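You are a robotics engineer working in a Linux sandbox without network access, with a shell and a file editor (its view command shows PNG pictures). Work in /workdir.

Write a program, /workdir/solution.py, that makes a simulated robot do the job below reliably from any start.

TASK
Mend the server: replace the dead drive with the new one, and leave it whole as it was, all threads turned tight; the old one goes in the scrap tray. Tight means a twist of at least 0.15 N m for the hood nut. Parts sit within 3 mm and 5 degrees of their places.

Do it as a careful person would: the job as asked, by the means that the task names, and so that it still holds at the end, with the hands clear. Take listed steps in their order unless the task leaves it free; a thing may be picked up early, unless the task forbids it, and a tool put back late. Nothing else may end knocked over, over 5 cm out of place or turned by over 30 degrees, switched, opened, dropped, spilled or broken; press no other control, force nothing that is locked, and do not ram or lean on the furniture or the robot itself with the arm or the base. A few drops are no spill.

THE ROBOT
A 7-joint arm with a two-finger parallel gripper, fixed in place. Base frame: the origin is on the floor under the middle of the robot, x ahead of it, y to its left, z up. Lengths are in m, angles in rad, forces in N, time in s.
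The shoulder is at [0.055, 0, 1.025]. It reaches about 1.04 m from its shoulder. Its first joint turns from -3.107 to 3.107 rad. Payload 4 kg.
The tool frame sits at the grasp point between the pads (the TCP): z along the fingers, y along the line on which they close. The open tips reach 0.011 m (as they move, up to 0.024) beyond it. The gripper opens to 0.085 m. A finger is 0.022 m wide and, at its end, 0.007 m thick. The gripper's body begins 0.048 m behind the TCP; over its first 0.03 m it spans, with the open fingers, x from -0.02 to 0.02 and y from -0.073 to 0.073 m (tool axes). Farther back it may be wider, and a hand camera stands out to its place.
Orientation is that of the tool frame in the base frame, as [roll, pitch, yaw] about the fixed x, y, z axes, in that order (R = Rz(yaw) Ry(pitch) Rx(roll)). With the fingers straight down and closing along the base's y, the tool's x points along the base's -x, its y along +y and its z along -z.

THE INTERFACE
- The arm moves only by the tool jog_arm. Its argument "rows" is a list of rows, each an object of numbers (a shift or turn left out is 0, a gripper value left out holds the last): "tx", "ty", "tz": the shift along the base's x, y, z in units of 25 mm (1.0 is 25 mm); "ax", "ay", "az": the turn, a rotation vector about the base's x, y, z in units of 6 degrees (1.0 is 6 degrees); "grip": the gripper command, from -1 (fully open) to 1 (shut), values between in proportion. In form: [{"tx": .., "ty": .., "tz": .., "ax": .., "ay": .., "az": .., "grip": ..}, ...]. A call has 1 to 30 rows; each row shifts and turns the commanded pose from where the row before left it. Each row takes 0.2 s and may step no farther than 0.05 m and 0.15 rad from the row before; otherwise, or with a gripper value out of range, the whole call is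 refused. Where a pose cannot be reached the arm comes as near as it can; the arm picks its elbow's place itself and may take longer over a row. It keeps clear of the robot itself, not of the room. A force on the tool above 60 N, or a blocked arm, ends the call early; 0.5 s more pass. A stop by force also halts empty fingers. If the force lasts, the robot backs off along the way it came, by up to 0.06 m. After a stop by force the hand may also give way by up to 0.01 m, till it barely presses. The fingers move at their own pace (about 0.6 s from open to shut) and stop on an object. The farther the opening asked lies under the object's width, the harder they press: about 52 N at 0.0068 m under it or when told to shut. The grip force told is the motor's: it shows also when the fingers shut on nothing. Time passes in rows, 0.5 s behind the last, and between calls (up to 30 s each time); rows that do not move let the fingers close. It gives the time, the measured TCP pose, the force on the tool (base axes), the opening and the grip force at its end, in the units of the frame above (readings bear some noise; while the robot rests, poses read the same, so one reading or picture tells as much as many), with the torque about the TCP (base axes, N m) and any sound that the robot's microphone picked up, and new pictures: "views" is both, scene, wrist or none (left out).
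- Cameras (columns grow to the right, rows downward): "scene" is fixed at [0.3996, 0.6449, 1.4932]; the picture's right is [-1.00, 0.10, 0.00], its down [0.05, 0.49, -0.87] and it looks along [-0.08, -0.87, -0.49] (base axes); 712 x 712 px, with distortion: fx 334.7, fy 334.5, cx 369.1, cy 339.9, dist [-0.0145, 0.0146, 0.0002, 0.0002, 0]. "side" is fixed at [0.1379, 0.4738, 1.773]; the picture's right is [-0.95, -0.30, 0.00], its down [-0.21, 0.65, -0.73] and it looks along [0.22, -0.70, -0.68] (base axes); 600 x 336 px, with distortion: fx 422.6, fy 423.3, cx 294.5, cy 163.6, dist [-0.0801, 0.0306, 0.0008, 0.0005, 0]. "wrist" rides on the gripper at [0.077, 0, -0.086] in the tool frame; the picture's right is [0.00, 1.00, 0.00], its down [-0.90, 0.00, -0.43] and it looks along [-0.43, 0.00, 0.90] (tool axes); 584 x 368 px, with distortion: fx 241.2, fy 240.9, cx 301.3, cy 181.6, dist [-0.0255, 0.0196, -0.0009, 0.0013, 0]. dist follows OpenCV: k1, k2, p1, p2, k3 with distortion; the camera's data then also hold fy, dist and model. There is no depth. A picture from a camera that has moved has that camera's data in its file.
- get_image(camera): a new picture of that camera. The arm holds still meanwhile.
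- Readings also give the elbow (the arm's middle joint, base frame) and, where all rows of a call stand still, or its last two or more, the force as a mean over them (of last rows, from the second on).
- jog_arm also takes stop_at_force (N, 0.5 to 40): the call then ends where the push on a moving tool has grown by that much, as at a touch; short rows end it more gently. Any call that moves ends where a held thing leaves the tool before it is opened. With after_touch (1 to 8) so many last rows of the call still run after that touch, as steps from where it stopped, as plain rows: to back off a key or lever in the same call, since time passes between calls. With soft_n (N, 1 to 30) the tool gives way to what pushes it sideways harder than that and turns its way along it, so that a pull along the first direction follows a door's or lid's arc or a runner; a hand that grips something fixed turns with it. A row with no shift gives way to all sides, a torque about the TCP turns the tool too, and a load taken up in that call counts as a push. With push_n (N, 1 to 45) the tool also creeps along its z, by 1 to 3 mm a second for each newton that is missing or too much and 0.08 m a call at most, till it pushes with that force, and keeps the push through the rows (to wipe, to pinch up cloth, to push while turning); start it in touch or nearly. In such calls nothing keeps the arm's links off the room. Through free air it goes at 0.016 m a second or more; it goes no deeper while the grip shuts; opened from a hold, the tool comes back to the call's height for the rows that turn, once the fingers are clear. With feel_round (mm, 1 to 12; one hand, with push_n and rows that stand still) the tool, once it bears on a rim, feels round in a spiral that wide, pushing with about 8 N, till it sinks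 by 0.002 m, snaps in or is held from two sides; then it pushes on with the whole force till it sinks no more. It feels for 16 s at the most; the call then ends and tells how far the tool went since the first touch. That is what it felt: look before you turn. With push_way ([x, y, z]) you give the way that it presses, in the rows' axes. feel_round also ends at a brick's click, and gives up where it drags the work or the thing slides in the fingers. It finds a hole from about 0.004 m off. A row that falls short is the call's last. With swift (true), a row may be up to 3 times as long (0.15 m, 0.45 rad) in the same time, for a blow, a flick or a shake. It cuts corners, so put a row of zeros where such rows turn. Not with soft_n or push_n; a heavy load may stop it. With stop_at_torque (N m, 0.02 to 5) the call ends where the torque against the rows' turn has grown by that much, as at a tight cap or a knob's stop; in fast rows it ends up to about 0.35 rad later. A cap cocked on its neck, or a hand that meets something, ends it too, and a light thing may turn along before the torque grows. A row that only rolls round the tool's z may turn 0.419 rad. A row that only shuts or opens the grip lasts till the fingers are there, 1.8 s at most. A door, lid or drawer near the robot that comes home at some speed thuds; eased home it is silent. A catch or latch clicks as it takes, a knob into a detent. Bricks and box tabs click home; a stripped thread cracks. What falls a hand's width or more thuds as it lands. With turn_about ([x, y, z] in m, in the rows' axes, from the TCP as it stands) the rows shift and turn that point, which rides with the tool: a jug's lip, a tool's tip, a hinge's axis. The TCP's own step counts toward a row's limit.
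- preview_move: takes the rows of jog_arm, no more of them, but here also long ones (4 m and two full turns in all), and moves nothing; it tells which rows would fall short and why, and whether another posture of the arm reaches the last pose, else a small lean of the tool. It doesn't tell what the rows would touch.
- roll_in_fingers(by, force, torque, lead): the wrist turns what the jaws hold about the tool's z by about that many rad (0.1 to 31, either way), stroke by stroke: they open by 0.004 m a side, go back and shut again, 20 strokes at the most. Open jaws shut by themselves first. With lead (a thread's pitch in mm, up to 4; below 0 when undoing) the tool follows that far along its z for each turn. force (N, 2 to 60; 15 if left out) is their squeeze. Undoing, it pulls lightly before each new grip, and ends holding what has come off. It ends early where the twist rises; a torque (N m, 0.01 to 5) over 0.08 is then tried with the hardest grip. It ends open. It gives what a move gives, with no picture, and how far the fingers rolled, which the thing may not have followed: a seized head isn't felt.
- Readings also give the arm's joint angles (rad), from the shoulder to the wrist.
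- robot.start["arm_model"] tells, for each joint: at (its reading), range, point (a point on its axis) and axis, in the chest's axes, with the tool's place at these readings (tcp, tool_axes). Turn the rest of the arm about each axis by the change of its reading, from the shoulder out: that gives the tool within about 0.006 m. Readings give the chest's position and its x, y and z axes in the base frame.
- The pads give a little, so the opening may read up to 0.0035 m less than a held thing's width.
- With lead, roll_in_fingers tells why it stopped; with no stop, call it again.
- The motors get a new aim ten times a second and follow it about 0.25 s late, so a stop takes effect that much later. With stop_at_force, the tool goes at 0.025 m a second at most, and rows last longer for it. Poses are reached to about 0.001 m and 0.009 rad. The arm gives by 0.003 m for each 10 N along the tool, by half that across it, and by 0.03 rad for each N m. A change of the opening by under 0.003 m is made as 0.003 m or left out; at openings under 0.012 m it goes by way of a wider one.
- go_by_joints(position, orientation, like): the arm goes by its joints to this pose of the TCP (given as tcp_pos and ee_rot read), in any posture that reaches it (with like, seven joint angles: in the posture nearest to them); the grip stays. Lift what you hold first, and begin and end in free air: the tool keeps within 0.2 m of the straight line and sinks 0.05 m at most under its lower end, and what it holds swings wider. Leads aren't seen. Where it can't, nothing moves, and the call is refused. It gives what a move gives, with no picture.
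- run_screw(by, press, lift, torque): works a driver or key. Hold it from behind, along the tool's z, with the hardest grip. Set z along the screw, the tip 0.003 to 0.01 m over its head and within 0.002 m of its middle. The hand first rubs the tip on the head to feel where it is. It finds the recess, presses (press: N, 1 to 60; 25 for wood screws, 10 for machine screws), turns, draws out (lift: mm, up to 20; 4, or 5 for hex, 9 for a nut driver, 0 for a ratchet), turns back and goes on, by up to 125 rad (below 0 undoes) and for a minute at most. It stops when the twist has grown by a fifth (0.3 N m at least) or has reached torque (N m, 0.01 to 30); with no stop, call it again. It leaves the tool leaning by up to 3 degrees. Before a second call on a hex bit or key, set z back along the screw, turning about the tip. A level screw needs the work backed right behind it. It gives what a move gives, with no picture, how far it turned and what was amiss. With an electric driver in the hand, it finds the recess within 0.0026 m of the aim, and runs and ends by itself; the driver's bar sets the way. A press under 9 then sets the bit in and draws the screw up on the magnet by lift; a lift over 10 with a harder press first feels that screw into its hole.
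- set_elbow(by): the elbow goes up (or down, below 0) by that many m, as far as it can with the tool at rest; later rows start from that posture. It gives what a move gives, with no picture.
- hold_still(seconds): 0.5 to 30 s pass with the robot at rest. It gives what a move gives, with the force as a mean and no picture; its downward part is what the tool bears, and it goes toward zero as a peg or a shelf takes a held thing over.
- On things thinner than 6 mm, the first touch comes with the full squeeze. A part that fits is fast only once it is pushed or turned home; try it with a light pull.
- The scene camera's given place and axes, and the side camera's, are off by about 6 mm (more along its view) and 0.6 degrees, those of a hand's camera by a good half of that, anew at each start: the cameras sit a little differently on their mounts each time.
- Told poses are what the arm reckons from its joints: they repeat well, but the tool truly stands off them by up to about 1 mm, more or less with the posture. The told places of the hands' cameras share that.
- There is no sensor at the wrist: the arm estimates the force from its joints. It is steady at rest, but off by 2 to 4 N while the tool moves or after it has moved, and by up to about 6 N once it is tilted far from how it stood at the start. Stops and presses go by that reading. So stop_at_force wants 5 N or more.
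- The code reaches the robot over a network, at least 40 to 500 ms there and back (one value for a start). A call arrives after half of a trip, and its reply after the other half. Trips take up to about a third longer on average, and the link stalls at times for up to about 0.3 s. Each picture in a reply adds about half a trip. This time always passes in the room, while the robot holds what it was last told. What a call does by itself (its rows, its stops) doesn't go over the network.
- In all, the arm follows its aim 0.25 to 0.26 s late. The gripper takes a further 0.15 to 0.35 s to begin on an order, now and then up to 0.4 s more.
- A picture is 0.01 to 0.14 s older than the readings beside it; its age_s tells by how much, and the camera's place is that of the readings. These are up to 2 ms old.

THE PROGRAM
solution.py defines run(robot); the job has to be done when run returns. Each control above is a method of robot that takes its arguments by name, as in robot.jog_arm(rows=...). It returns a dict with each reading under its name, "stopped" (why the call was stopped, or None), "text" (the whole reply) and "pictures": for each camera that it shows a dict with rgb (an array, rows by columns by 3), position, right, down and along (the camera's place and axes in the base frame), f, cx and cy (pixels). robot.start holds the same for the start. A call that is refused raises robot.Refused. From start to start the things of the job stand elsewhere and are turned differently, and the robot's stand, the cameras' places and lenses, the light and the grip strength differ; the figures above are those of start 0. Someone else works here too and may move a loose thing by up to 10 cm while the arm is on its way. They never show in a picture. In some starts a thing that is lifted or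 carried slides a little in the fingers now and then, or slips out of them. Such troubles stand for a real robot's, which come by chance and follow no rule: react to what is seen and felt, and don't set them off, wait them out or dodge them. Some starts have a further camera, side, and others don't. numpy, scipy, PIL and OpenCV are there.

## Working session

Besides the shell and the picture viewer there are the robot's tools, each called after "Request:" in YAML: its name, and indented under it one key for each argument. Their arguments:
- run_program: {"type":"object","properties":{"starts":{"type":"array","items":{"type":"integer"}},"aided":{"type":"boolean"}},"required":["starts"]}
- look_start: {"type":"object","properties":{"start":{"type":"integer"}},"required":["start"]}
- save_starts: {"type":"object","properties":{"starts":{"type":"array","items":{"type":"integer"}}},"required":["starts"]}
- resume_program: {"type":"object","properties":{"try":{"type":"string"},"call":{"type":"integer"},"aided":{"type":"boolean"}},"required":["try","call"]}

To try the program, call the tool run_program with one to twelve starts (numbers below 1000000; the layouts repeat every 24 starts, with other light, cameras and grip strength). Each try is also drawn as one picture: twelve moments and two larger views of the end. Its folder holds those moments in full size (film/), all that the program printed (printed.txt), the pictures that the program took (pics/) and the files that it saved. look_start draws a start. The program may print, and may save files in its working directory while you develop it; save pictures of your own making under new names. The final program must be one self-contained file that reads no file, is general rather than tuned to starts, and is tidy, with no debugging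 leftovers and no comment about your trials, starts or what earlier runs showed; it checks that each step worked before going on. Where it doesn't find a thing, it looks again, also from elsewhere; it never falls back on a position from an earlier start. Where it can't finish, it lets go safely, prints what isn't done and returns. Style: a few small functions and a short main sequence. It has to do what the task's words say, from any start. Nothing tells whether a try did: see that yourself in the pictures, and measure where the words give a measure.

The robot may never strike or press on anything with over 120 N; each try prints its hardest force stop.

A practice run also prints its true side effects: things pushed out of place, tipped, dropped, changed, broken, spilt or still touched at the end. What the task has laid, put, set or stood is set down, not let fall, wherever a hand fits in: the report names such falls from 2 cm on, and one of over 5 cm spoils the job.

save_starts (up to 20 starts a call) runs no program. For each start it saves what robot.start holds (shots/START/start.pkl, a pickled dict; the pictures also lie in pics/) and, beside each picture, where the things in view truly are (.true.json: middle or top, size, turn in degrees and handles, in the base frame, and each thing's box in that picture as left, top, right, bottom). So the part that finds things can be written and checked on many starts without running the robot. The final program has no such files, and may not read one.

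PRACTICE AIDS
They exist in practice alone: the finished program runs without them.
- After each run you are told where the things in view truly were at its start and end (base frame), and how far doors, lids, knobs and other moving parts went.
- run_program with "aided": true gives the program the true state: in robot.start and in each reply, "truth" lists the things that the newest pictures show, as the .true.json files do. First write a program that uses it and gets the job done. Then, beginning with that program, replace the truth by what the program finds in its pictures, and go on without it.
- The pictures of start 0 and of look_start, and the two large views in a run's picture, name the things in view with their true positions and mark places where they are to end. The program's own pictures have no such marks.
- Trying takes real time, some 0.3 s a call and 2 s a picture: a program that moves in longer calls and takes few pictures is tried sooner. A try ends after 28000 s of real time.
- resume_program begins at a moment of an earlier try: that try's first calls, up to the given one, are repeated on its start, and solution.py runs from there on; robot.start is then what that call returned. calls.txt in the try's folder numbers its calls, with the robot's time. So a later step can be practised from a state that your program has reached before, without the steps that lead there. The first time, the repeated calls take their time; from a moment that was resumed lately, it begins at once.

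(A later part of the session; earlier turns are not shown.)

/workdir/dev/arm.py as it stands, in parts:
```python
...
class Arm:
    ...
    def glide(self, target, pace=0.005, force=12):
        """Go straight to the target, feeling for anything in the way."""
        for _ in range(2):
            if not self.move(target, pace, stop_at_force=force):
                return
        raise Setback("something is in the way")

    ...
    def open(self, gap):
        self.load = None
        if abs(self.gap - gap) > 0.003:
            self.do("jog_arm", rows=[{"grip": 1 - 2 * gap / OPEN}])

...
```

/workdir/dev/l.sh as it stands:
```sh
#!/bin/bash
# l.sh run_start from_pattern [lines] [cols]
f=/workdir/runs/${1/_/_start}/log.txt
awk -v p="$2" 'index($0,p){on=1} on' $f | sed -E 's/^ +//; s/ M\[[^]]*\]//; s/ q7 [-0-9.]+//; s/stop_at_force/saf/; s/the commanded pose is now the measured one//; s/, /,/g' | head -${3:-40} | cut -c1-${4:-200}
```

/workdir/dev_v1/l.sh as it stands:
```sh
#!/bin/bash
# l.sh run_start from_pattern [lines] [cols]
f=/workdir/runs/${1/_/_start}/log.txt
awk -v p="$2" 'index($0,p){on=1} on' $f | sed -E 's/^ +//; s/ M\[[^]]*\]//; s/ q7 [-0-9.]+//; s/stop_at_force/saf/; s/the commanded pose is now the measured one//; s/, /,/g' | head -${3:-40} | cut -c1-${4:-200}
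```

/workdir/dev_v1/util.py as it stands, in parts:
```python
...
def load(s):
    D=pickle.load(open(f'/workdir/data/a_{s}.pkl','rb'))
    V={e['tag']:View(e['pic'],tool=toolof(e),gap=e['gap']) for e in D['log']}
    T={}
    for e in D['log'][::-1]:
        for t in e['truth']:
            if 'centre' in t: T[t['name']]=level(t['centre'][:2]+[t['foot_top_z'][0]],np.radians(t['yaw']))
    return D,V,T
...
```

Request:
run_program:
  starts: [24,25,26,27,28,29,30,31,32,33,34,35]
  aided: true

```text
start 24: the program ran to its end; ended at 1240 s after 471 calls; force stops 0; side effects: array thumb nut0 is still touched; picture: runs/020_start24/film.png
truly, at the start (base frame, m): server case middle [0.441, -0.473, 0.811], turned -144.0 degrees; server hood middle [0.441, -0.473, 0.856], turned -144.0 degrees; new drive middle [0.247, -0.601, 0.801], turned -135.0 degrees; hood nut middle [0.493, -0.435, 0.878], turned -144.0 degrees; hood nut middle [0.389, -0.51, 0.878], turned -144.0 degrees; scrap tray top [0.573, -0.29, 0.744], turned -135.0 degrees
truly, at the end (base frame, m): server case middle [0.441, -0.473, 0.811], turned -144.0 degrees; server hood middle [0.442, -0.473, 0.856], turned -144.0 degrees; new drive middle [0.431, -0.48, 0.81], turned -144.0 degrees; hood nut middle [0.495, -0.436, 0.889], turned 25.0 degrees; hood nut middle [0.3, -0.385, 0.746], turned -56.0 degrees; dead drive middle [0.566, -0.282, 0.751], turned -47.0 degrees; scrap tray top [0.573, -0.29, 0.744], turned -135.0 degrees; scrap tray middle [0.573, -0.29, 0.757], turned -135.0 degrees; server leaflet middle [0.556, -0.704, 0.873], turned -120.0 degrees; spare drive tray middle [0.247, -0.601, 0.752], turned -135.0 degrees
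Could not screw the first nut tight: nothing was felt under the part.

start 25: the program ran to its end; ended at 1246 s after 578 calls; force stops 0; side effects: array hood is still touched; picture: runs/020_start25/film.png
truly, at the start (base frame, m): server case middle [0.39, -0.606, 0.811], turned -127.0 degrees; server hood middle [0.39, -0.606, 0.856], turned -127.0 degrees; new drive middle [0.212, -0.707, 0.801], turned -135.0 degrees; hood nut middle [0.429, -0.555, 0.878], turned -127.0 degrees; hood nut middle [0.351, -0.657, 0.878], turned -127.0 degrees; scrap tray top [0.537, -0.396, 0.744], turned -135.0 degrees; spare drive tray middle [0.212, -0.707, 0.752], turned -135.0 degrees
truly, at the end (base frame, m): server case middle [0.366, -0.56, 0.811], turned -128.0 degrees; server hood middle [0.364, -0.56, 0.86], turned -128.0 degrees; new drive middle [0.359, -0.57, 0.81], turned -128.0 degrees; hood nut middle [0.281, -0.426, 0.746], turned -65.0 degrees; hood nut middle [0.21, -0.515, 0.746], turned -72.0 degrees; dead drive middle [0.528, -0.386, 0.751], turned 133.0 degrees; scrap tray top [0.537, -0.396, 0.744], turned -135.0 degrees; spare drive tray middle [0.212, -0.707, 0.752], turned -135.0 degrees; scrap tray middle [0.537, -0.396, 0.757], turned -135.0 degrees; server leaflet middle [0.528, -0.792, 0.873], turned -129.0 degrees
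Could not put the hood on: the part doesn't go home.

start 26: the program ran to its end; ended at 980 s after 395 calls; force stops 0; side effects: none; picture: runs/020_start26/film.png
truly, at the start (base frame, m): server case middle [0.459, -0.485, 0.811], turned -136.0 degrees; server hood middle [0.459, -0.485, 0.856], turned -136.0 degrees; new drive middle [0.247, -0.601, 0.801], turned -135.0 degrees; hood nut middle [0.505, -0.44, 0.878], turned -136.0 degrees; hood nut middle [0.414, -0.53, 0.878], turned -136.0 degrees; scrap tray top [0.573, -0.29, 0.744], turned -135.0 degrees; scrap tray middle [0.573, -0.29, 0.757], turned -135.0 degrees
truly, at the end (base frame, m): server case middle [0.459, -0.485, 0.811], turned -136.0 degrees; server hood middle [0.346, -0.399, 0.78], turned -136.0 degrees; server drive middle [0.485, -0.46, 0.81], turned -136.0 degrees; server drive middle [0.468, -0.477, 0.81], turned -136.0 degrees; server drive middle [0.434, -0.51, 0.81], turned -136.0 degrees; new drive middle [0.451, -0.493, 0.81], turned -136.0 degrees; hood nut middle [0.404, -0.338, 0.746], turned -48.0 degrees; hood nut middle [0.306, -0.42, 0.746], turned -64.0 degrees; dead drive middle [0.562, -0.281, 0.751], turned 138.0 degrees; scrap tray top [0.573, -0.29, 0.744], turned -135.0 degrees; spare drive tray middle [0.247, -0.6, 0.752], turned -135.0 degrees; scrap tray middle [0.573, -0.29, 0.757], turned -135.0 degrees; server leaflet middle [0.541, -0.686, 0.873], turned -137.0 degrees; test frame middle [0.431, -0.488, 0.554], turned -135.0 degrees
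Could not put the hood on: a part is no longer where it was seen.

start 27: the program ran to its end; ended at 1664 s after 616 calls; force stops 0; side effects: none; picture: runs/020_start27/film.png
truly, at the start (base frame, m): server case middle [0.476, -0.543, 0.811], turned -123.0 degrees; server hood middle [0.476, -0.543, 0.856], turned -123.0 degrees; new drive middle [0.318, -0.601, 0.801], turned -135.0 degrees; hood nut middle [0.511, -0.49, 0.878], turned -123.0 degrees; hood nut middle [0.44, -0.597, 0.878], turned -123.0 degrees; scrap tray top [0.643, -0.29, 0.744], turned -135.0 degrees
truly, at the end (base frame, m): server case middle [0.442, -0.515, 0.811], turned -124.0 degrees; server hood middle [0.442, -0.515, 0.856], turned -123.0 degrees; new drive middle [0.435, -0.525, 0.81], turned -124.0 degrees; hood nut middle [0.477, -0.462, 0.878], turned -11.0 degrees; hood nut middle [0.272, -0.485, 0.746], turned -71.0 degrees; dead drive middle [0.636, -0.282, 0.751], turned 133.0 degrees; scrap tray top [0.643, -0.29, 0.744], turned -135.0 degrees; spare drive tray middle [0.318, -0.601, 0.752], turned -135.0 degrees
Could not screw the second nut tight: the loose nut is not to be seen.

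start 28: the program ran to its end; ended at 1540 s after 471 calls; force stops 0; side effects: none; picture: runs/020_start28/film.png
truly, at the start (base frame, m): server case middle [0.2, -0.618, 0.811], turned -168.0 degrees; server hood middle [0.2, -0.618, 0.856], turned -168.0 degrees; new drive middle [-0.05, -0.55, 0.801], turned 180.0 degrees; hood nut middle [0.262, -0.605, 0.878], turned -168.0 degrees; hood nut middle [0.137, -0.632, 0.878], turned -168.0 degrees; scrap tray top [0.4, -0.56, 0.744], turned 180.0 degrees; scrap tray middle [0.4, -0.56, 0.757], turned 180.0 degrees; spare drive tray middle [-0.05, -0.55, 0.752], turned 180.0 degrees
truly, at the end (base frame, m): server case middle [0.2, -0.618, 0.811], turned -168.0 degrees; server hood middle [0.199, -0.618, 0.856], turned -168.0 degrees; new drive middle [0.189, -0.62, 0.81], turned -168.0 degrees; hood nut middle [0.234, -0.456, 0.746], turned -72.0 degrees; hood nut middle [0.11, -0.49, 0.746], turned -82.0 degrees; dead drive middle [0.4, -0.548, 0.751], turned 89.0 degrees; scrap tray top [0.4, -0.56, 0.744], turned -180.0 degrees; scrap tray middle [0.4, -0.56, 0.757], turned -180.0 degrees; server leaflet middle [0.128, -0.829, 0.873], turned -174.0 degrees; spare drive tray middle [-0.05, -0.55, 0.752], turned 180.0 degrees
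Could not screw the first nut tight: the nut doesn't get tight.

start 29: the program ran to its end; ended at 1569 s after 602 calls; force stops 0; side effects: none; picture: runs/020_start29/film.png
truly, at the start (base frame, m): server case middle [0.405, -0.596, 0.811], turned -124.0 degrees; server hood middle [0.405, -0.596, 0.856], turned -124.0 degrees; new drive middle [0.212, -0.707, 0.801], turned -135.0 degrees; hood nut middle [0.441, -0.543, 0.878], turned -124.0 degrees; hood nut middle [0.37, -0.649, 0.878], turned -124.0 degrees; scrap tray top [0.537, -0.396, 0.744], turned -135.0 degrees; scrap tray middle [0.537, -0.396, 0.757], turned -135.0 degrees
truly, at the end (base frame, m): server case middle [0.345, -0.564, 0.811], turned -124.0 degrees; server hood middle [0.344, -0.565, 0.856], turned -124.0 degrees; new drive middle [0.338, -0.574, 0.81], turned -124.0 degrees; hood nut middle [0.381, -0.511, 0.878], turned -36.0 degrees; hood nut middle [0.185, -0.535, 0.746], turned -79.0 degrees; dead drive middle [0.529, -0.387, 0.751], turned 134.0 degrees; scrap tray top [0.537, -0.396, 0.744], turned -135.0 degrees; scrap tray middle [0.537, -0.396, 0.757], turned -135.0 degrees; spare drive tray middle [0.212, -0.707, 0.752], turned -135.0 degrees; server leaflet middle [0.61, -0.729, 0.873], turned -141.0 degrees
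Could not screw the first nut tight: the nut isn't down on the hood.

start 30: the program ran to its end; ended at 960 s after 377 calls; force stops 0; side effects: none; picture: runs/020_start30/film.png
truly, at the start (base frame, m): server case middle [0.328, -0.495, 0.811], turned -135.0 degrees; server hood middle [0.328, -0.495, 0.856], turned -135.0 degrees; new drive middle [0.194, -0.658, 0.801], turned -135.0 degrees; hood nut middle [0.373, -0.45, 0.878], turned -135.0 degrees; hood nut middle [0.283, -0.541, 0.878], turned -135.0 degrees; scrap tray top [0.518, -0.345, 0.744], turned -135.0 degrees; scrap tray middle [0.518, -0.345, 0.757], turned -135.0 degrees
truly, at the end (base frame, m): server case middle [0.328, -0.495, 0.811], turned -135.0 degrees; server hood middle [0.055, -0.57, 0.774], turned -135.0 degrees; server drive middle [0.303, -0.521, 0.81], turned -135.0 degrees; new drive middle [0.32, -0.504, 0.81], turned -135.0 degrees; hood nut middle [0.265, -0.351, 0.746], turned -58.0 degrees; hood nut middle [0.181, -0.439, 0.746], turned -78.0 degrees; dead drive middle [0.509, -0.336, 0.751], turned 135.0 degrees; scrap tray top [0.518, -0.345, 0.744], turned -135.0 degrees; spare drive tray middle [0.195, -0.659, 0.752], turned -135.0 degrees
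Could not put the hood on: a part is no longer where it was seen.

start 31: the program ran to its end; ended at 792 s after 243 calls; force stops 0; side effects: none; picture: runs/020_start31/film.png
truly, at the start (base frame, m): server case middle [0.406, -0.604, 0.811], turned -124.0 degrees; server hood middle [0.406, -0.604, 0.856], turned -124.0 degrees; new drive middle [0.212, -0.707, 0.801], turned -135.0 degrees; hood nut middle [0.442, -0.551, 0.878], turned -124.0 degrees; hood nut middle [0.37, -0.658, 0.878], turned -124.0 degrees; scrap tray top [0.537, -0.396, 0.744], turned -135.0 degrees
truly, at the end (base frame, m): 
Could not take the hood off: the part slipped out of the fingers.

start 32: the program ran to its end; ended at 1331 s after 546 calls; force stops 0; side effects: none; picture: runs/020_start32/film.png
truly, at the start (base frame, m): server case middle [0.246, -0.562, 0.811], turned 164.0 degrees; server hood middle [0.246, -0.562, 0.856], turned 164.0 degrees; new drive middle [0.0, -0.5, 0.801], turned 180.0 degrees; hood nut middle [0.307, -0.579, 0.878], turned 164.0 degrees; hood nut middle [0.184, -0.545, 0.878], turned 164.0 degrees; scrap tray top [0.45, -0.51, 0.744], turned 180.0 degrees; scrap tray middle [0.45, -0.51, 0.757], turned 180.0 degrees
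truly, at the end (base frame, m): server case middle [0.246, -0.562, 0.811], turned 164.0 degrees; server hood middle [0.246, -0.561, 0.856], turned 165.0 degrees; new drive middle [0.234, -0.559, 0.81], turned 164.0 degrees; hood nut middle [0.291, -0.435, 0.746], turned 123.0 degrees; hood nut middle [0.307, -0.58, 0.878], turned 142.0 degrees; dead drive middle [0.452, -0.499, 0.751], turned -94.0 degrees; scrap tray top [0.45, -0.51, 0.744], turned -180.0 degrees; scrap tray middle [0.45, -0.51, 0.757], turned -180.0 degrees; spare drive tray middle [0.0, -0.5, 0.752], turned 180.0 degrees; server leaflet middle [0.226, -0.777, 0.873], turned -176.0 degrees
Could not screw the second nut tight: the loose nut is not to be seen.

start 33: the program ran to its end; ended at 876 s after 307 calls; force stops 0; side effects: none; picture: runs/020_start33/film.png
truly, at the start (base frame, m): server case middle [0.273, -0.537, 0.811], turned -180.0 degrees; server hood middle [0.273, -0.537, 0.856], turned -180.0 degrees; new drive middle [0.05, -0.45, 0.801], turned 180.0 degrees; hood nut middle [0.337, -0.537, 0.878], turned -180.0 degrees; hood nut middle [0.209, -0.537, 0.878], turned -180.0 degrees; scrap tray top [0.5, -0.46, 0.744], turned 180.0 degrees
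truly, at the end (base frame, m): server case middle [0.273, -0.537, 0.811], turned -180.0 degrees; server hood middle [0.325, -0.305, 0.774], turned -180.0 degrees; server drive middle [0.309, -0.537, 0.81], turned -180.0 degrees; server drive middle [0.285, -0.537, 0.81], turned -180.0 degrees; server drive middle [0.237, -0.537, 0.81], turned -180.0 degrees; new drive middle [0.05, -0.45, 0.801], turned 180.0 degrees; hood nut middle [0.34, -0.386, 0.746], turned 124.0 degrees; hood nut middle [0.209, -0.385, 0.746], turned 113.0 degrees; dead drive middle [0.502, -0.446, 0.751], turned -94.0 degrees; scrap tray top [0.5, -0.46, 0.744], turned -180.0 degrees; spare drive tray middle [0.05, -0.45, 0.752], turned 180.0 degrees; server leaflet middle [0.308, -0.731, 0.873], turned 173.0 degrees
Could not fit the new drive: the new drive is not to be seen.

start 34: the program ran to its end; ended at 1796 s after 719 calls; force stops 0; side effects: none; picture: runs/020_start34/film.png
truly, at the start (base frame, m): server case middle [0.151, -0.58, 0.811], turned 174.0 degrees; server hood middle [0.151, -0.58, 0.856], turned 174.0 degrees; new drive middle [-0.008, -0.504, 0.801], turned -179.0 degrees; hood nut middle [0.215, -0.586, 0.878], turned 174.0 degrees; hood nut middle [0.088, -0.574, 0.878], turned 174.0 degrees; scrap tray top [0.442, -0.51, 0.744], turned -179.0 degrees; spare drive tray middle [-0.008, -0.504, 0.752], turned -179.0 degrees; server leaflet middle [0.156, -0.784, 0.873], turned 173.0 degrees
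truly, at the end (base frame, m): server case middle [0.151, -0.58, 0.811], turned 174.0 degrees; server hood middle [0.152, -0.581, 0.856], turned 174.0 degrees; new drive middle [0.139, -0.579, 0.81], turned 174.0 degrees; hood nut middle [0.088, -0.574, 0.878], turned 50.0 degrees; hood nut middle [0.215, -0.587, 0.878], turned 14.0 degrees; dead drive middle [0.441, -0.498, 0.751], turned -88.0 degrees; scrap tray top [0.442, -0.51, 0.744], turned -179.0 degrees; spare drive tray middle [-0.008, -0.504, 0.752], turned -179.0 degrees; server leaflet middle [0.156, -0.784, 0.873], turned 173.0 degrees; scrap tray middle [0.442, -0.51, 0.757], turned -179.0 degrees
The server is mended.

start 35: the program ran to its end; ended at 1511 s after 566 calls; force stops 0; side effects: none; picture: runs/020_start35/film.png
truly, at the start (base frame, m): server case middle [0.114, -0.592, 0.811], turned 178.0 degrees; server hood middle [0.114, -0.592, 0.856], turned 178.0 degrees; new drive middle [-0.046, -0.554, 0.801], turned -179.0 degrees; hood nut middle [0.178, -0.594, 0.878], turned 178.0 degrees; hood nut middle [0.05, -0.589, 0.878], turned 178.0 degrees; scrap tray top [0.404, -0.559, 0.744], turned -179.0 degrees; scrap tray middle [0.404, -0.559, 0.757], turned -179.0 degrees
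truly, at the end (base frame, m): server case middle [0.114, -0.592, 0.811], turned 178.0 degrees; server hood middle [0.113, -0.593, 0.856], turned 178.0 degrees; new drive middle [0.102, -0.591, 0.81], turned 178.0 degrees; hood nut middle [0.185, -0.441, 0.746], turned -78.0 degrees; hood nut middle [0.178, -0.594, 0.878], turned -165.0 degrees; dead drive middle [0.405, -0.55, 0.751], turned -93.0 degrees; scrap tray top [0.404, -0.559, 0.744], turned -179.0 degrees
Could not screw the second nut tight: the loose nut is not to be seen.
```

```bash
cd /workdir && python3 dev/slides.py 020; for s in 24 25; do echo "== $s"; tail -22 runs/020_start$s/log.txt | sed -E 's/^ +//; s/ M\[[^]]*\]//; s/ q7 [-0-9.]+//; s/stop_at_force/saf/; s/the commanded pose is now the measured one//; s/, /,/g' | cut -c1-220; done
```

```text
020_start24 #271 slide dead drive [3, 0, 0] tilt 6 z=0.8061 dt=56
020_start25 #306 slide dead drive [1, 1, 0] tilt 6 z=0.8059 dt=48 ; #403 slide new drive [-3, 0, 3] tilt -1 z=1.0254 dt=14 ; #406 slide new drive [1, 1, 0] tilt 3 z=0.9946 dt=21 ; #408 slide new drive [0, -1, 0] tilt -4 z=1.0007 dt=23 ; #480 slide server hood [0, 0, 4] tilt -0 z=0.9619 dt=14
020_start26 #221 slide server hood [-1, 0, 0] tilt 5 z=0.8219 dt=22
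020_start27 #259 slide server hood [2, 0, -1] tilt 5 z=0.8204 dt=29 ; #260 slide server hood [-2, 0, -1] tilt -6 z=0.8138 dt=32 ; #308 slide dead drive [3, 0, 0] tilt 6 z=0.8041 dt=53
020_start28 #270 slide dead drive [1, 2, 0] tilt 5 z=0.8059 dt=52
020_start29 #306 slide dead drive [1, 0, 0] tilt 5 z=0.8058 dt=53
020_start30 
020_start31 #243 SLIP server hood z=0.974 dt=10 thud
020_start32 #177 slide hood nut [2, 2, 0] tilt 0 z=0.7776 dt=25 ; #272 slide dead drive [-2, -1, 1] tilt 0 z=0.8436 dt=44
020_start33 
020_start34 
020_start35 #270 slide dead drive [-2, 0, 2] tilt -3 z=0.9917 dt=42 ; #272 slide dead drive [-2, 0, 0] tilt -3 z=0.8255 dt=51 ; #274 slide dead drive [5, 0, -1] tilt 11 z=0.8077 dt=56
== 24
< line_up <0.4422,-0.4735,0.7403 y-144.2 t0.000>
> check_load [(48,6)] 0.5000
#465 get_image camera=wrist 
best (<0.4933,-0.4374,0.9222 y-54.3 t0.007>,0.6250)
< check_load True
> seat <0.4941,-0.4360,0.8773 y-54.2 t0.000> 0.0120 0.0025
> lower <0.4941,-0.4360,0.8773 y-54.2 t0.000> 0.0120
#466 t1232 jog_arm x2  p[0.495,-0.4356,0.9256] F[-1.3,0.6,-0.4] gap 0.0218 gf 40.8 
TRUTH hood nut1 [0.495,-0.436,0.906] y25.0 t0
#467 t1234 jog_arm x1  p[0.494,-0.4372,0.9261] F[-1.1,0.7,0.1] gap 0.0218 gf 40.8 
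TRUTH hood nut1 [0.494,-0.437,0.906] y25.0 t0
#468 t1234 jog_arm x1  p[0.495,-0.4356,0.9256] F[-1.1,0.9,0.0] gap 0.0218 gf 40.5 
TRUTH hood nut1 [0.495,-0.436,0.906] y25.0 t0
#469 t1236 jog_arm x1  p[0.494,-0.4373,0.9256] F[-0.9,0.9,-0.1] gap 0.0218 gf 40.7 
TRUTH hood nut1 [0.494,-0.437,0.906] y25.0 t0
#470 t1237 jog_arm x1  p[0.4947,-0.4357,0.9259] F[-0.8,1.1,0.0] gap 0.0218 gf 41.1 
TRUTH hood nut1 [0.495,-0.436,0.906] y25.0 t0
#471 t1240 jog_arm x11 saf=6 p[0.495,-0.4361,0.9086] F[-1.4,2.1,4.8] gap 0.0218 gf 40.9 
TRUTH hood nut1 [0.495,-0.436,0.889] y25.0 t0
! lower nothing was felt under the part
! seat nothing was felt under the part
! put_nut_on nothing was felt under the part
== 25
< lower 0.0040
#570 t1237 jog_arm x1  p[0.3669,-0.5589,0.9051] F[-0.3,-0.8,-2.6] gap 0.014 gf 39.1 
TRUTH server hood [0.366,-0.559,0.86] y-128.0 t0
> lower <0.3641,-0.5600,0.8234 y-127.8 t0.000> 0.0080
#571 t1238 jog_arm x1  p[0.3659,-0.5599,0.9057] F[2.3,-0.9,-1.2] gap 0.014 gf 38.6 
TRUTH server hood [0.365,-0.56,0.861] y-128.0 t0
#572 t1239 jog_arm x1  p[0.3658,-0.56,0.9057] F[2.6,-0.8,-1.4] gap 0.014 gf 39.1 
#573 t1240 jog_arm x1  p[0.3654,-0.5601,0.9053] F[5.7,-2.1,0.2] gap 0.014 gf 38.6 
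TRUTH server hood [0.365,-0.56,0.86] y-128.0 t0
#574 t1240 jog_arm x1  p[0.3659,-0.5605,0.905] F[4.5,-2.5,-0.5] gap 0.014 gf 38.7 
TRUTH server hood [0.365,-0.56,0.86] y-128.0 t1
#575 t1241 jog_arm x1  p[0.3648,-0.5595,0.9055] F[6.5,-4.0,-1.3] gap 0.014 gf 38.9 
TRUTH server case [0.366,-0.56,0.811] y-128.0 t1; server hood [0.364,-0.559,0.861] y-128.0 t0; new drive [0.358,-0.569,0.81] y-128.0 t1
#576 t1243 jog_arm x8 saf=6 p[0.3654,-0.5602,0.9013] F[1.0,-0.2,-1.1] gap 0.014 gf 38.9 stopped in row 6: the force on the tool changed by as much as was asked; the commanded pose now lies on the row's line,as far along 
TRUTH server case [0.366,-0.56,0.811] y-128.0 t0; server hood [0.364,-0.56,0.857] y-128.0 t0; new drive [0.359,-0.57,0.81] y-128.0 t0
#577 t1245 jog_arm x7 saf=6 p[0.3656,-0.5604,0.9011] F[0.1,0.4,1.5] gap 0.014 gf 38.6 stopped in row 4: the force on the tool changed by as much as was asked; the commanded pose now lies on the row's line,as far along as
TRUTH server hood [0.365,-0.56,0.856] y-128.0 t0
< lower 0.0040
#578 t1246 jog_arm x1  p[0.3653,-0.5604,0.905] F[0.1,-0.1,-3.2] gap 0.014 gf 38.4 
TRUTH server hood [0.364,-0.56,0.86] y-128.0 t0
! seat the part doesn't go home
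! put_hood_on the part doesn't go home
```

```bash
cd /workdir && cat > dev/steps.py <<'EOF'
import sys,pickle,numpy as np
from scipy.spatial.transform import Rotation
np.set_printoptions(suppress=True,linewidth=200)
R=pickle.load(open(f"/workdir/runs/{sys.argv[1].replace('_','_start')}/rec.pkl",'rb'))
last=None
for n in range(int(sys.argv[2]),int(sys.argv[3])+1):
    name,k,r=R[n]
    if 'tcp_pos' not in r: continue
    p=np.array(r['tcp_pos']); M=Rotation.from_euler('xyz',r['ee_rot'])
    if last is not None and 'rows' in k:
        c=np.array([[x.get(a,0) for a in ('tx','ty','tz','ax','ay','az')] for x in k['rows']]).sum(0)*np.repeat([25,104.7],3)
        print(n,len(k['rows']),'cmd',np.round(c,1),'got',np.round(np.concatenate([(p-last[0])*1000,(M*last[1].inv()).as_rotvec()*1000]),1),'F',r['ft_force'],r['joint angles'] if len(sys.argv)>4 else '')
    last=(p,M)
EOF
python3 dev/steps.py 020_24 455 471 j; dev/l.sh 020_24 "> put_nut_on" 400 200 | grep -v "^#\|^TRUTH" | head -60
```

```text
457 30 cmd [  99.1 -109.9  146.5   -0.     1.8 1100.1] got [  99.4 -109.8  145.8    3.1    3.4 1095. ] F [-1.0, 0.4, -0.4] [-0.883, 0.822, -0.222, 0.995, 0.168, 1.344, -0.307]
458 3 cmd [ 4.4 -5.   0.3  0.   0.1 49.4] got [ 4.1 -4.5  0.7 -0.8 -0.6 54. ] F [-1.2, 0.4, -0.7] [-0.883, 0.84, -0.23, 0.962, 0.176, 1.361, -0.255]
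460 1 cmd [ 0.2 -0.5  0.3 -0.7 -2.5 -0.4] got [ 0.2 -1.4  0.7 -1.6 -1.2 -2. ] F [-1.4, 0.1, -0.1] [-0.885, 0.84, -0.23, 0.956, 0.176, 1.363, -0.255]
461 1 cmd [ 0.   0.9 -0.4  0.9 -1.3  1.6] got [0.4 1.2 0.6 0.  0.  0. ] F [-1.4, 0.2, 0.5] [-0.883, 0.838, -0.229, 0.96, 0.176, 1.361, -0.257]
462 1 cmd [-0.4 -0.3 -1.   0.9 -1.3  1.6] got [-0.9  0.1 -1.9  0.   0.   0. ] F [-1.5, 0.5, 0.3] [-0.885, 0.838, -0.229, 0.965, 0.175, 1.356, -0.257]
463 1 cmd [ 0.5 -0.4  0.9  0.9 -1.3  1.6] got [ 1.2  0.3  1.4  0.  -0.   2. ] F [-1.1, 0.5, 0.1] [-0.881, 0.838, -0.229, 0.96, 0.175, 1.361, -0.257]
464 1 cmd [-0.7 -0.7 -0.5  0.9 -1.3 -0.4] got [-1.6 -2.1 -1.   3.2 -7.8 -2. ] F [-0.8, 0.6, -0.5] [-0.892, 0.836, -0.232, 0.965, 0.171, 1.353, -0.25]
466 2 cmd [ 1.3  0.9 -6.6 -2.2  6.5  1.6] got [ 1.8  1.8 -6.7 -1.6  9.  11. ] F [-1.3, 0.6, -0.4] [-0.881, 0.845, -0.229, 0.97, 0.176, 1.344, -0.25]
467 1 cmd [-0.5 -0.9  0.1 -0.7 -2.5 -9.4] got [ -1.   -1.6   0.5  -1.6  -1.2 -11. ] F [-1.1, 0.7, 0.1] [-0.883, 0.845, -0.227, 0.969, 0.175, 1.346, -0.255]
468 1 cmd [ 0.5  0.7 -0.4  0.9 -1.3  1.6] got [ 1.   1.6 -0.5  0.  -0.   2. ] F [-1.1, 0.9, 0.0] [-0.881, 0.845, -0.227, 0.972, 0.175, 1.344, -0.257]
469 1 cmd [-0.5 -0.9  0.1  0.9 -1.3 -0.4] got [-1.  -1.7  0.   1.6  1.2 -2. ] F [-0.9, 0.9, -0.1] [-0.885, 0.845, -0.227, 0.969, 0.175, 1.346, -0.255]
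470 1 cmd [ 0.5  0.8  0.1 -0.7 -2.5  1.6] got [ 0.7  1.6  0.3  0.9 -8.2  1. ] F [-0.8, 1.1, 0.0] [-0.888, 0.841, -0.23, 0.979, 0.169, 1.335, -0.253]
471 11 cmd [  0.   0. -20.   0.   0.   0.] got [  0.3  -0.4 -17.3  -0.8  -0.6  -0. ] F [-1.4, 2.1, 4.8] [-0.888, 0.853, -0.225, 1.011, 0.171, 1.29, -0.255]
> put_nut_on -0.0640
> find_server
> find server _ 0.1300 <0.4423,-0.4734,0.7403 y-144.2 t0.000>
< find <0.4418,-0.4735,0.8233 y35.8 t0.000>
> over_stud -0.0640
> line_up <0.4418,-0.4735,0.7403 y-144.2 t0.000> [(172,6)] <-0.0640,0.0000,0.1575 y90.0 t0.000> 0.0350
fit (<0.4419,-0.4736,0.7403 y-144.2 t0.000>,1.0000) 
< line_up <0.4419,-0.4736,0.7403 y-144.2 t0.000>
< over_stud <0.4938,-0.4361,0.8978 y-54.2 t0.000>
> nut_height -0.0640
best (<0.4938,-0.4361,0.8724 y-144.2 t0.000>,0.2917)
> fetch_nut
> find loose nut _ 0.0220 <0.2995,-0.3850,0.7403 y31.9 t0.000>
best (<0.4773,-0.0340,0.7403 y0.0 t0.000>,0.5833)
best (<0.3005,-0.3807,0.7403 y0.0 t0.000>,0.5833)
best (<0.3910,-0.3208,0.7403 y0.0 t0.000>,0.7500)
< find <0.3910,-0.3208,0.7403 y0.0 t0.000>
> map_bench
> roomiest <0.3910,-0.3208,0.7403 y0.0 t0.000> (<0.0000,0.0000,0.0255 y0.0 t0.000>,<0.0000,0.0000,0.0255 y30.0 t0.000>,<0.0000,0.0000,0.0255 y60.0 t0.000>,<0.0000,0.0000,0.0255 y90.0 t0.000>,<0.0000,0
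< roomiest <0.0000,0.0000,0.0255 y-120.0 t0.000>
> take <0.3910,-0.3208,0.7403 y0.0 t0.000> [(48,6)] <0.0000,0.0000,0.0255 y-120.0 t0.000> 0.0300 [(64,3)] 0.0220
> line_up <0.3910,-0.3208,0.7403 y0.0 t0.000> [(48,6)] <0.0000,0.0000,0.0255 y-120.0 t0.000> 0.0300
fit (<0.3911,-0.3204,0.7403 y0.0 t0.000>,0.9583) 
< line_up <0.3911,-0.3204,0.7403 y0.0 t0.000>
< take <0.3911,-0.3204,0.7403 y0.0 t0.000>
> lift 0.0200
> line_up <0.4419,-0.4736,0.7403 y-144.2 t0.000> [(172,6)] <-0.0640,0.0000,0.1575 y90.0 t0.000> 0.0350
fit (<0.4422,-0.4735,0.7403 y-144.2 t0.000>,1.0000) 
< line_up <0.4422,-0.4735,0.7403 y-144.2 t0.000>
> check_load [(48,6)] 0.5000
best (<0.4933,-0.4374,0.9222 y-54.3 t0.007>,0.6250)
< check_load True
> seat <0.4941,-0.4360,0.8773 y-54.2 t0.000> 0.0120 0.0025
> lower <0.4941,-0.4360,0.8773 y-54.2 t0.000> 0.0120
! lower nothing was felt under the part
! seat nothing was felt under the part
! put_nut_on nothing was felt under the part
```

```bash
cd /workdir && cat > dev/t20.py <<'EOF'
import sys,pickle,numpy as np,glob
np.set_printoptions(suppress=True,linewidth=200)
for d in sorted(glob.glob('/workdir/runs/020_start*')):
    R=pickle.load(open(d+'/rec.pkl','rb')); last=None; C=[];G=[]
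    for name,k,r in R:
        if 'tcp_pos' not in r: continue
        p=np.array(r['tcp_pos'])
        if last is not None and name=='jog_arm' and len(k['rows'])==1 and 'grip' not in k['rows'][0] and not lst and abs(r['ft_force'][2])<4:
            c=np.array([k['rows'][0][a] for a in ('tx','ty','tz')])*25
            if np.linalg.norm(c)<3: C.append(c);G.append((p-last)*1000)
        last=p; lst=r['stopped']
    C=np.array(C);G=np.array(G); n=np.linalg.norm(C,axis=1)
    out=[]
    for lo,hi in ((0,0.4),(0.4,0.7),(0.7,1.2),(1.2,3)):
        m=(n>=lo)&(n<hi)
        if m.sum(): out.append(f"{m.sum():3d} g={(C[m]*G[m]).sum()/(C[m]**2).sum():.2f} e={np.sqrt(((C[m]-G[m])**2).sum(1).mean()):.2f}")
    print(d[-7:],' | '.join(out))
EOF
python3 dev/t20.py; python3 dev/steps.py 020_34 440 460 j
```

```text
start24  23 g=0.91 e=0.56 |  49 g=1.43 e=0.75 |  64 g=1.46 e=0.89 |  16 g=1.33 e=0.95
start25  30 g=1.25 e=0.57 |  51 g=1.40 e=0.78 |  86 g=1.19 e=0.83 |  48 g=0.87 e=1.12
start26  14 g=1.36 e=0.75 |  39 g=1.35 e=0.72 |  47 g=1.35 e=0.81 |  16 g=1.24 e=0.85
start27  31 g=1.15 e=0.63 |  60 g=1.37 e=0.78 |  85 g=1.45 e=0.89 |  28 g=1.28 e=0.87
start28  25 g=1.13 e=0.58 |  64 g=1.32 e=0.79 |  59 g=1.46 e=0.82 |  27 g=1.18 e=0.85
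start29  28 g=1.18 e=0.61 |  66 g=1.41 e=0.80 |  91 g=1.47 e=0.80 |  24 g=1.22 e=0.91
start30  15 g=1.23 e=0.53 |  38 g=1.39 e=0.85 |  52 g=1.53 e=0.86 |  10 g=1.38 e=0.86
start31  13 g=1.53 e=0.64 |  22 g=1.37 e=0.78 |  21 g=1.52 e=0.91 |  15 g=1.31 e=0.81
start32  25 g=0.98 e=0.62 |  55 g=1.22 e=0.70 |  69 g=1.48 e=0.86 |  24 g=1.35 e=0.93
start33  14 g=0.61 e=0.47 |  30 g=1.38 e=0.78 |  36 g=1.43 e=0.82 |  11 g=1.27 e=0.94
start34  27 g=0.96 e=0.52 |  90 g=1.46 e=0.78 | 136 g=1.41 e=0.82 |  43 g=1.20 e=0.79
start35  27 g=1.09 e=0.58 |  61 g=1.53 e=0.76 |  77 g=1.53 e=0.85 |  30 g=1.26 e=0.91
442 1 cmd [-0.4 -0.3 -0.8 -3.4 -2.7  5.4] got [ 0.2 -0.6 -0.9  0.   0.   9. ] F [-0.2, 0.4, 0.2] [-1.307, 0.639, 0.243, 1.911, -0.244, 0.625, 1.185]
443 1 cmd [-0.6  0.3  0.1 -3.4 -2.7 -3.6] got [ -0.6   0.9  -0.1 -11.7  -6.    1. ] F [0.4, 0.6, -0.3] [-1.318, 0.632, 0.236, 1.925, -0.25, 0.604, 1.196]
444 1 cmd [ 0.  -0.6  0.2  8.3  3.3 -4.6] got [ -0.6  -1.5   0.3  10.9   6.4 -10. ] F [0.5, -0.9, -0.2] [-1.309, 0.639, 0.246, 1.909, -0.246, 0.625, 1.18]
445 1 cmd [ 0.6  0.9 -0.1 -2.5 -3.2  5.4] got [ 0.4  1.3  0.1  0.9 -0.5 11. ] F [0.9, -1.8, 0.7] [-1.311, 0.637, 0.243, 1.913, -0.243, 0.623, 1.187]
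446 1 cmd [ 0.2 -0.4 -0.2 -3.4 -2.7 -5.6] got [  0.8  -0.4  -0.1  -2.8  -8.8 -11. ] F [0.6, 0.7, 1.1] [-1.318, 0.635, 0.237, 1.915, -0.253, 0.62, 1.189]
447 11 cmd [ -0.6  -0.  -30.1  -0.6   6.1   5.4] got [ -1.8   0.1 -30.1  -3.7   7.9   6. ] F [1.6, -0.6, -0.3] [-1.333, 0.698, 0.215, 1.934, -0.267, 0.534, 1.206]
448 1 cmd [ 1.2 -0.1 -0.   3.1 -1.8 -0.6] got [ 1.3 -0.7  0.2 -0.  -0.   1. ] F [1.0, -0.5, 0.9] [-1.33, 0.698, 0.215, 1.932, -0.267, 0.536, 1.203]
449 1 cmd [-0.1  0.6 -0.2  3.1 -1.8 -1.6] got [ 0.4  0.9  0.2  9.  -2.9 -2. ] F [-0.2, -0.9, 0.6] [-1.333, 0.7, 0.213, 1.927, -0.267, 0.548, 1.204]
450 1 cmd [-0.5 -0.3 -0.4 -5.8  1.1  0.4] got [-0.5 -0.5 -0.4 -9.   2.9  0. ] F [-0.7, 1.1, 0.2] [-1.33, 0.698, 0.215, 1.932, -0.267, 0.534, 1.203]
451 1 cmd [ 0.   0.2 -0.   3.1 -1.8  0.4] got [0.  0.1 0.  0.  0.  0. ] F [-0.1, 1.3, 0.6] [-1.33, 0.698, 0.215, 1.934, -0.267, 0.534, 1.203]
452 1 cmd [ 0.   0.1 -0.   3.1 -1.8  0.4] got [-0.2 -0.2  0.   9.  -2.9 -0. ] F [-0.4, 0.4, -1.1] [-1.335, 0.702, 0.213, 1.923, -0.267, 0.548, 1.206]
453 1 cmd [0. 0. 0. 0. 0. 0.] got [ 0.   0.2 -0.1  0.   0.   0. ] F [-0.4, 0.4, -1.0] [-1.335, 0.702, 0.213, 1.925, -0.267, 0.548, 1.206]
455 7 cmd [ 0.  0. 20.  0.  0.  0.] got [ 0.3  0.4 20.5  0.   0.   0. ] F [-1.1, -0.9, -1.5] [-1.323, 0.658, 0.229, 1.916, -0.251, 0.6, 1.19]
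457 30 cmd [  89.7 -134.3  145.3   -4.3    4.3 -926.8] got [  89.7 -134.7  144.6  -10.4    4.5 -925. ] F [-0.3, -0.1, 1.2] [-1.093, 0.742, 0.499, 1.201, -0.34, 1.276, 0.127]
458 8 cmd [  25.7  -28.4    1.3   -1.1    0.2 -212.2] got [  25.4  -27.7    1.5    4.1   -7.1 -213. ] F [0.2, 0.5, 0.6] [-1.084, 0.829, 0.534, 1.033, -0.398, 1.37, -0.113]
460 1 cmd [ 0.2 -0.5  0.5  0.3  3.6 -3.4] got [ 0.8 -0.6  0.9  2.6  7.   2. ] F [-0.1, -0.7, 0.0] [-1.082, 0.834, 0.538, 1.019, -0.393, 1.381, -0.12]
```

```bash
cd /workdir && cat > dev/t21.py <<'EOF'
import sys,pickle,numpy as np,glob,collections,re
from scipy.spatial.transform import Rotation
np.set_printoptions(suppress=True,linewidth=200)
T=collections.Counter()
for d in sorted(glob.glob('/workdir/runs/020_start*'))[::3]:
    R=pickle.load(open(d+'/rec.pkl','rb')); aim=None; E=[]; seg=[]; segs=[]
    for n,(name,k,r) in enumerate(R):
        if 'tcp_pos' not in r: continue
        p=np.array(r['tcp_pos']); M=Rotation.from_euler('xyz',r['ee_rot'])
        if r['stopped']: T[re.sub(r'[-0-9.]+','#',[l for l in r['text'].split('\n') if 'stopped' in l][0])]+=1
        if aim is None or r['stopped'] or name=='roll_in_fingers':
            aim=[p.copy(),M]; 
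            if seg: segs.append((n,np.array(seg)))
            seg=[]; continue
        for x in k.get('rows',[]):
            c=np.array([x.get(a,0) for a in ('tx','ty','tz','ax','ay','az')])*np.repeat([0.025,np.radians(6)],3)
            aim=[aim[0]+c[:3],Rotation.from_rotvec(c[3:])*aim[1]]
        seg.append(np.concatenate([(p-aim[0])*1000,(M*aim[1].inv()).as_rotvec()*1000]))
    print(d)
    for n,s in segs:
        if len(s)>12: print(n,len(s),'mean',np.round(np.median(s,0),1),'sd',np.round(s.std(0),1))
for k,v in T.most_common(): print(v,k)
EOF
python3 dev/t21.py
```

```text
/workdir/runs/020_start24
81 28 mean [-0.5  0.1 -1.2  0.9  1.1 -1.1] sd [0.3 0.4 0.6 2.9 2.4 2. ]
143 20 mean [-0.3 -0.5 -0.3 -1.7 -5.9 -5.6] sd [0.3 0.4 0.4 2.9 2.7 2.6]
220 31 mean [ 0.1 -0.  -0.3  1.8 -1.7 -6.7] sd [0.6 0.6 0.6 2.8 2.6 2.4]
270 36 mean [-0.4  0.9 -0.1 -0.5  4.   3. ] sd [0.3 0.5 0.8 2.6 2.5 3.2]
335 45 mean [ 0.8 -0.2 -0.3  4.4 -9.7 -0.8] sd [0.6 0.6 2.  5.3 6.2 2.8]
395 33 mean [-0.3  0.4 -0.2 -0.2  1.5  1.3] sd [0.3 0.4 2.5 3.4 3.5 2.9]
/workdir/runs/020_start27
117 54 mean [0.4 0.5 1.  0.3 1.2 0. ] sd [0.4 0.4 1.9 3.4 2.9 2.6]
152 13 mean [ 0.1  0.3 -0.2  0.2 -3.   0.3] sd [0.4 0.2 0.6 1.  2.7 2.8]
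185 20 mean [-0.5  0.3 -0.  -0.  -1.3  0.9] sd [0.4 0.3 0.3 2.6 2.8 2.1]
259 32 mean [ 0.1  0.4  0.1 -3.  -1.7  1.1] sd [0.5 0.4 0.4 4.7 2.9 2.9]
307 33 mean [ 1.   0.5  0.1 -9.6  1.4  0.8] sd [0.4 0.4 0.8 3.6 5.6 2. ]
363 39 mean [-0.7  0.3 -1.1 -0.4 -2.8 -0.4] sd [0.4 0.5 1.6 4.8 4.  3. ]
431 41 mean [-0.8 -0.5  1.4 -3.9 -0.7 -1. ] sd [0.9 0.6 4.7 2.7 4.1 2.9]
506 48 mean [ 0.7  0.1 -0.4 -4.9 -0.4  0.3] sd [0.6 0.5 0.7 3.1 2.6 3. ]
/workdir/runs/020_start30
81 28 mean [-0.  -0.3  0.7 -2.1  1.6  0.4] sd [0.4 0.4 0.6 2.3 2.1 2.7]
116 13 mean [ 0.   0.4  0.4 -0.   0.   0.6] sd [0.3 0.4 0.8 2.4 2.9 2.7]
147 19 mean [-0.4  0.5  0.3 -4.2  0.1  1.6] sd [0.4 0.3 0.5 2.5 2.5 2.1]
182 13 mean [-0.  -0.7  1.2  0.5  0.   0.2] sd [0.2 0.5 0.9 2.  2.3 2.8]
228 32 mean [-0.   0.5 -0.2 -3.   0.4  1.8] sd [0.3 0.5 0.8 3.  3.3 2.9]
278 36 mean [-0.1 -0.1  0.4 -0.5  3.6 -1. ] sd [0.4 0.4 0.6 3.1 4.7 2.5]
330 35 mean [-0.4  1.2 -0.2  4.  -4.9 -1. ] sd [0.4 0.7 1.6 6.4 3.7 2.7]
/workdir/runs/020_start33
82 29 mean [-0.1  0.  -0.8  1.   2.6  2.2] sd [0.3 0.4 0.4 3.4 2.5 2.8]
113 13 mean [ 0.  -0.7 -0.2 -0.4  1.4  0.8] sd [0.3 0.4 0.8 2.2 2.3 2.7]
145 20 mean [-0.1 -0.2  0.  -2.5  1.7 -2.3] sd [0.4 0.4 0.3 2.7 2.9 2.7]
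180 13 mean [-0.7  0.1  0.1  0.  -1.3  3.8] sd [0.5 0.4 0.4 2.8 2.1 3.1]
225 31 mean [-0.2  0.6  0.5 -2.3  7.  -2.2] sd [0.5 0.4 0.8 2.5 3.2 1.9]
279 38 mean [ 0.5  0.3 -0.4 -1.9 -2.9  0.3] sd [0.5 0.3 0.8 2.7 3.8 2.6]
45 stopped in row #: the force on the tool changed by as much as was asked; the commanded pose now lies on the row's line, as far along as the tool got
8 stopped: it has come off its thread and is still held
1 stopped: the twist at the wrist rose to the torque asked for
```

```bash
cd /workdir && cat > dev/tl.sh <<'EOF'
#!/bin/bash
# tl.sh run_start lines [cols]
tail -${2:-20} /workdir/runs/${1/_/_start}/log.txt | sed -E 's/^ +//; s/ M\[[^]]*\]//; s/ q7 [-0-9.]+//; s/stop_at_force/saf/; s/the commanded pose (is now the measured one|now lies.*got)//; s/: the force on the tool changed by as much as was asked//; s/, /,/g' | cut -c1-${3:-200}
EOF
chmod +x dev/tl.sh; sed -i 's/s\/the commanded pose is now the measured one\/\/;/s\/the commanded pose (is now the measured one|now lies.*got)\/\/; s\/: the force on the tool changed by as much as was asked\/\/;/' dev/l.sh
for s in 26 30; do echo "== $s"; dev/tl.sh 020_$s 12; done; echo == 28; dev/tl.sh 020_28 200 330| grep -A40 "> check_load" | grep -v "x1  p" | tail -28; echo == 29;  dev/tl.sh 020_29 14
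```

```text
== 26
> take_hood <0.3458,-0.3995,0.7405 y-135.5 t0.000>
#391 t970 jog_arm grip=0.06  p[0.507,-0.2597,0.9572] F[2.5,0.6,1.0] gap 0.0409 gf 0.0 
> take <0.3458,-0.3995,0.7405 y-135.5 t0.000> [(172,6)] <0.0000,0.0000,0.0745 y0.0 t0.000> 0.0350 [(8,3)] 0.0140
> line_up <0.3458,-0.3995,0.7405 y-135.5 t0.000> [(172,6)] <0.0000,0.0000,0.0745 y0.0 t0.000> 0.0350
#393 t976 jog_arm x25  p[0.3456,-0.3995,0.9249] F[0.9,-1.5,0.1] gap 0.0405 gf 0.1 
#394 t979 jog_arm x15 saf=12 p[0.3457,-0.3995,0.8498] F[1.7,-0.4,0.8] gap 0.0409 gf 0.1 
#395 get_image camera=wrist 
fit (<0.3471,-0.4004,0.7405 y-135.7 t0.000>,0.2985) 
! line_up a part is no longer where it was seen
! take a part is no longer where it was seen
! take_hood a part is no longer where it was seen
! put_hood_on a part is no longer where it was seen
== 30
#373 t953 jog_arm grip=0.06  p[0.0964,-0.5039,0.9565] F[0.9,-0.1,-1.0] gap 0.0405 gf 0.0 
> take <0.0996,-0.5453,0.7405 y-134.5 t0.000> [(172,6)] <0.0000,0.0000,0.0745 y0.0 t0.000> 0.0350 [(8,3)] 0.0140
> line_up <0.0996,-0.5453,0.7405 y-134.5 t0.000> [(172,6)] <0.0000,0.0000,0.0745 y0.0 t0.000> 0.0350
#375 t956 jog_arm x14  p[0.0994,-0.5455,0.9245] F[-1.2,1.6,1.1] gap 0.0405 gf 0.1 
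#376 t960 jog_arm x15 saf=12 p[0.0997,-0.5448,0.8492] F[0.0,0.5,2.0] gap 0.0405 gf 0.0 
TRUTH server hood [0.055,-0.57,0.774] y-135.0 t0
#377 get_image camera=wrist 
fit (<0.1008,-0.5488,0.7405 y-133.7 t0.000>,0.0847) 
! line_up a part is no longer where it was seen
! take a part is no longer where it was seen
! take_hood a part is no longer where it was seen
! put_hood_on a part is no longer where it was seen
== 28
TRUTH server hood [0.2,-0.619,0.921] y-168.0 t0
TRUTH server hood [0.2,-0.618,0.92] y-168.0 t0
#402 t1022 jog_arm x30 saf=6 p[0.2001,-0.6182,0.9019] F[-0.5,-1.2,-1.1] gap 0.0139 gf 41.0 
TRUTH server hood [0.199,-0.618,0.86] y-168.0 t0
#403 t1024 jog_arm x6 saf=6 p[0.1995,-0.6185,0.8982] F[0.2,0.1,0.1] gap 0.0139 gf 40.5 stopped in row 6; 
TRUTH server hood [0.199,-0.618,0.856] y-168.0 t0
< lower -0.0001
> let_go 0.0400
#404 t1025 jog_arm grip=0.06  p[0.1995,-0.6185,0.8982] F[0.3,-0.1,-0.2] gap 0.0403 gf 0.1 
#405 t1027 jog_arm x6  p[0.1993,-0.6177,0.9384] F[0.0,-0.2,-0.9] gap 0.0403 gf 0.0 
< let_go <0.1998,-0.6184,0.8234 y-167.9 t0.002>
> find_server
> find server _ 0.1300 <0.2005,-0.6182,0.7405 y-167.9 t0.000>
#406 t1029 jog_arm grip=-1.00  p[0.2003,-0.6182,0.9387] F[1.7,0.2,-1.2] gap 0.0853 gf 0.0 
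#408 t1034 jog_arm x22  p[0.191,-0.5774,0.9566] F[0.4,-1.0,-0.7] gap 0.0853 gf 0.0 
#409 get_image camera=wrist 
< find <0.1996,-0.6181,0.8235 y12.1 t0.000>
> put_nut_on -0.0640
> find_server
> find server _ 0.1300 <0.1996,-0.6181,0.7405 y-167.9 t0.000>
#412 get_image camera=wrist 
< find <0.1995,-0.6179,0.8235 y12.1 t0.000>
> over_stud -0.0640
#413 t1037 jog_arm grip=0.15  p[0.19,-0.5764,0.9566] F[1.6,-1.5,-0.8] gap 0.0365 gf 0.0 
> line_up <0.1995,-0.6179,0.7405 y-167.9 t0.000> [(172,6)] <-0.0640,0.0000,0.1575 y90.0 t0.000> 0.0350
#415 t1039 jog_arm x7  p[0.2615,-0.604,0.9324] F[-0.1,-0.9,-0.7] gap 0.0365 gf 0.0 
#416 get_image camera=wrist 
fit (<0.1998,-0.6183,0.7405 y-167.9 t0.000>,0.9697) 
== 29
#595 t1563 jog_arm x3  p[0.3812,-0.5112,0.9328] F[2.0,-0.3,-0.4] gap 0.0331 gf 0.1 
#596 get_image camera=wrist 
fit (<0.3446,-0.5647,0.7405 y-124.0 t0.000>,0.9730) 
#597 t1564 jog_arm x1  p[0.3805,-0.5114,0.9337] F[3.1,-0.3,-0.2] gap 0.0331 gf 0.1 
#598 t1565 jog_arm x1  p[0.3807,-0.5113,0.9326] F[3.0,-0.8,-0.4] gap 0.0331 gf 0.1 
#599 t1566 jog_arm x1  p[0.3809,-0.5118,0.9333] F[2.0,-0.3,-0.9] gap 0.0331 gf 0.1 
#600 t1567 jog_arm x1  p[0.3807,-0.5119,0.932] F[0.9,0.0,-0.1] gap 0.0331 gf 0.1 
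#601 t1568 jog_arm x1  p[0.3805,-0.5115,0.9334] F[2.1,0.1,-0.7] gap 0.0331 gf 0.1 
< line_up <0.3446,-0.5647,0.7405 y-124.0 t0.000>
< over_stud <0.3805,-0.5117,0.8980 y-34.0 t0.000>
> nut_height -0.0640
#602 get_image camera=wrist 
best (<0.3805,-0.5117,0.8727 y-124.0 t0.000>,0.1250)
! put_nut_on the nut isn't down on the hood
```

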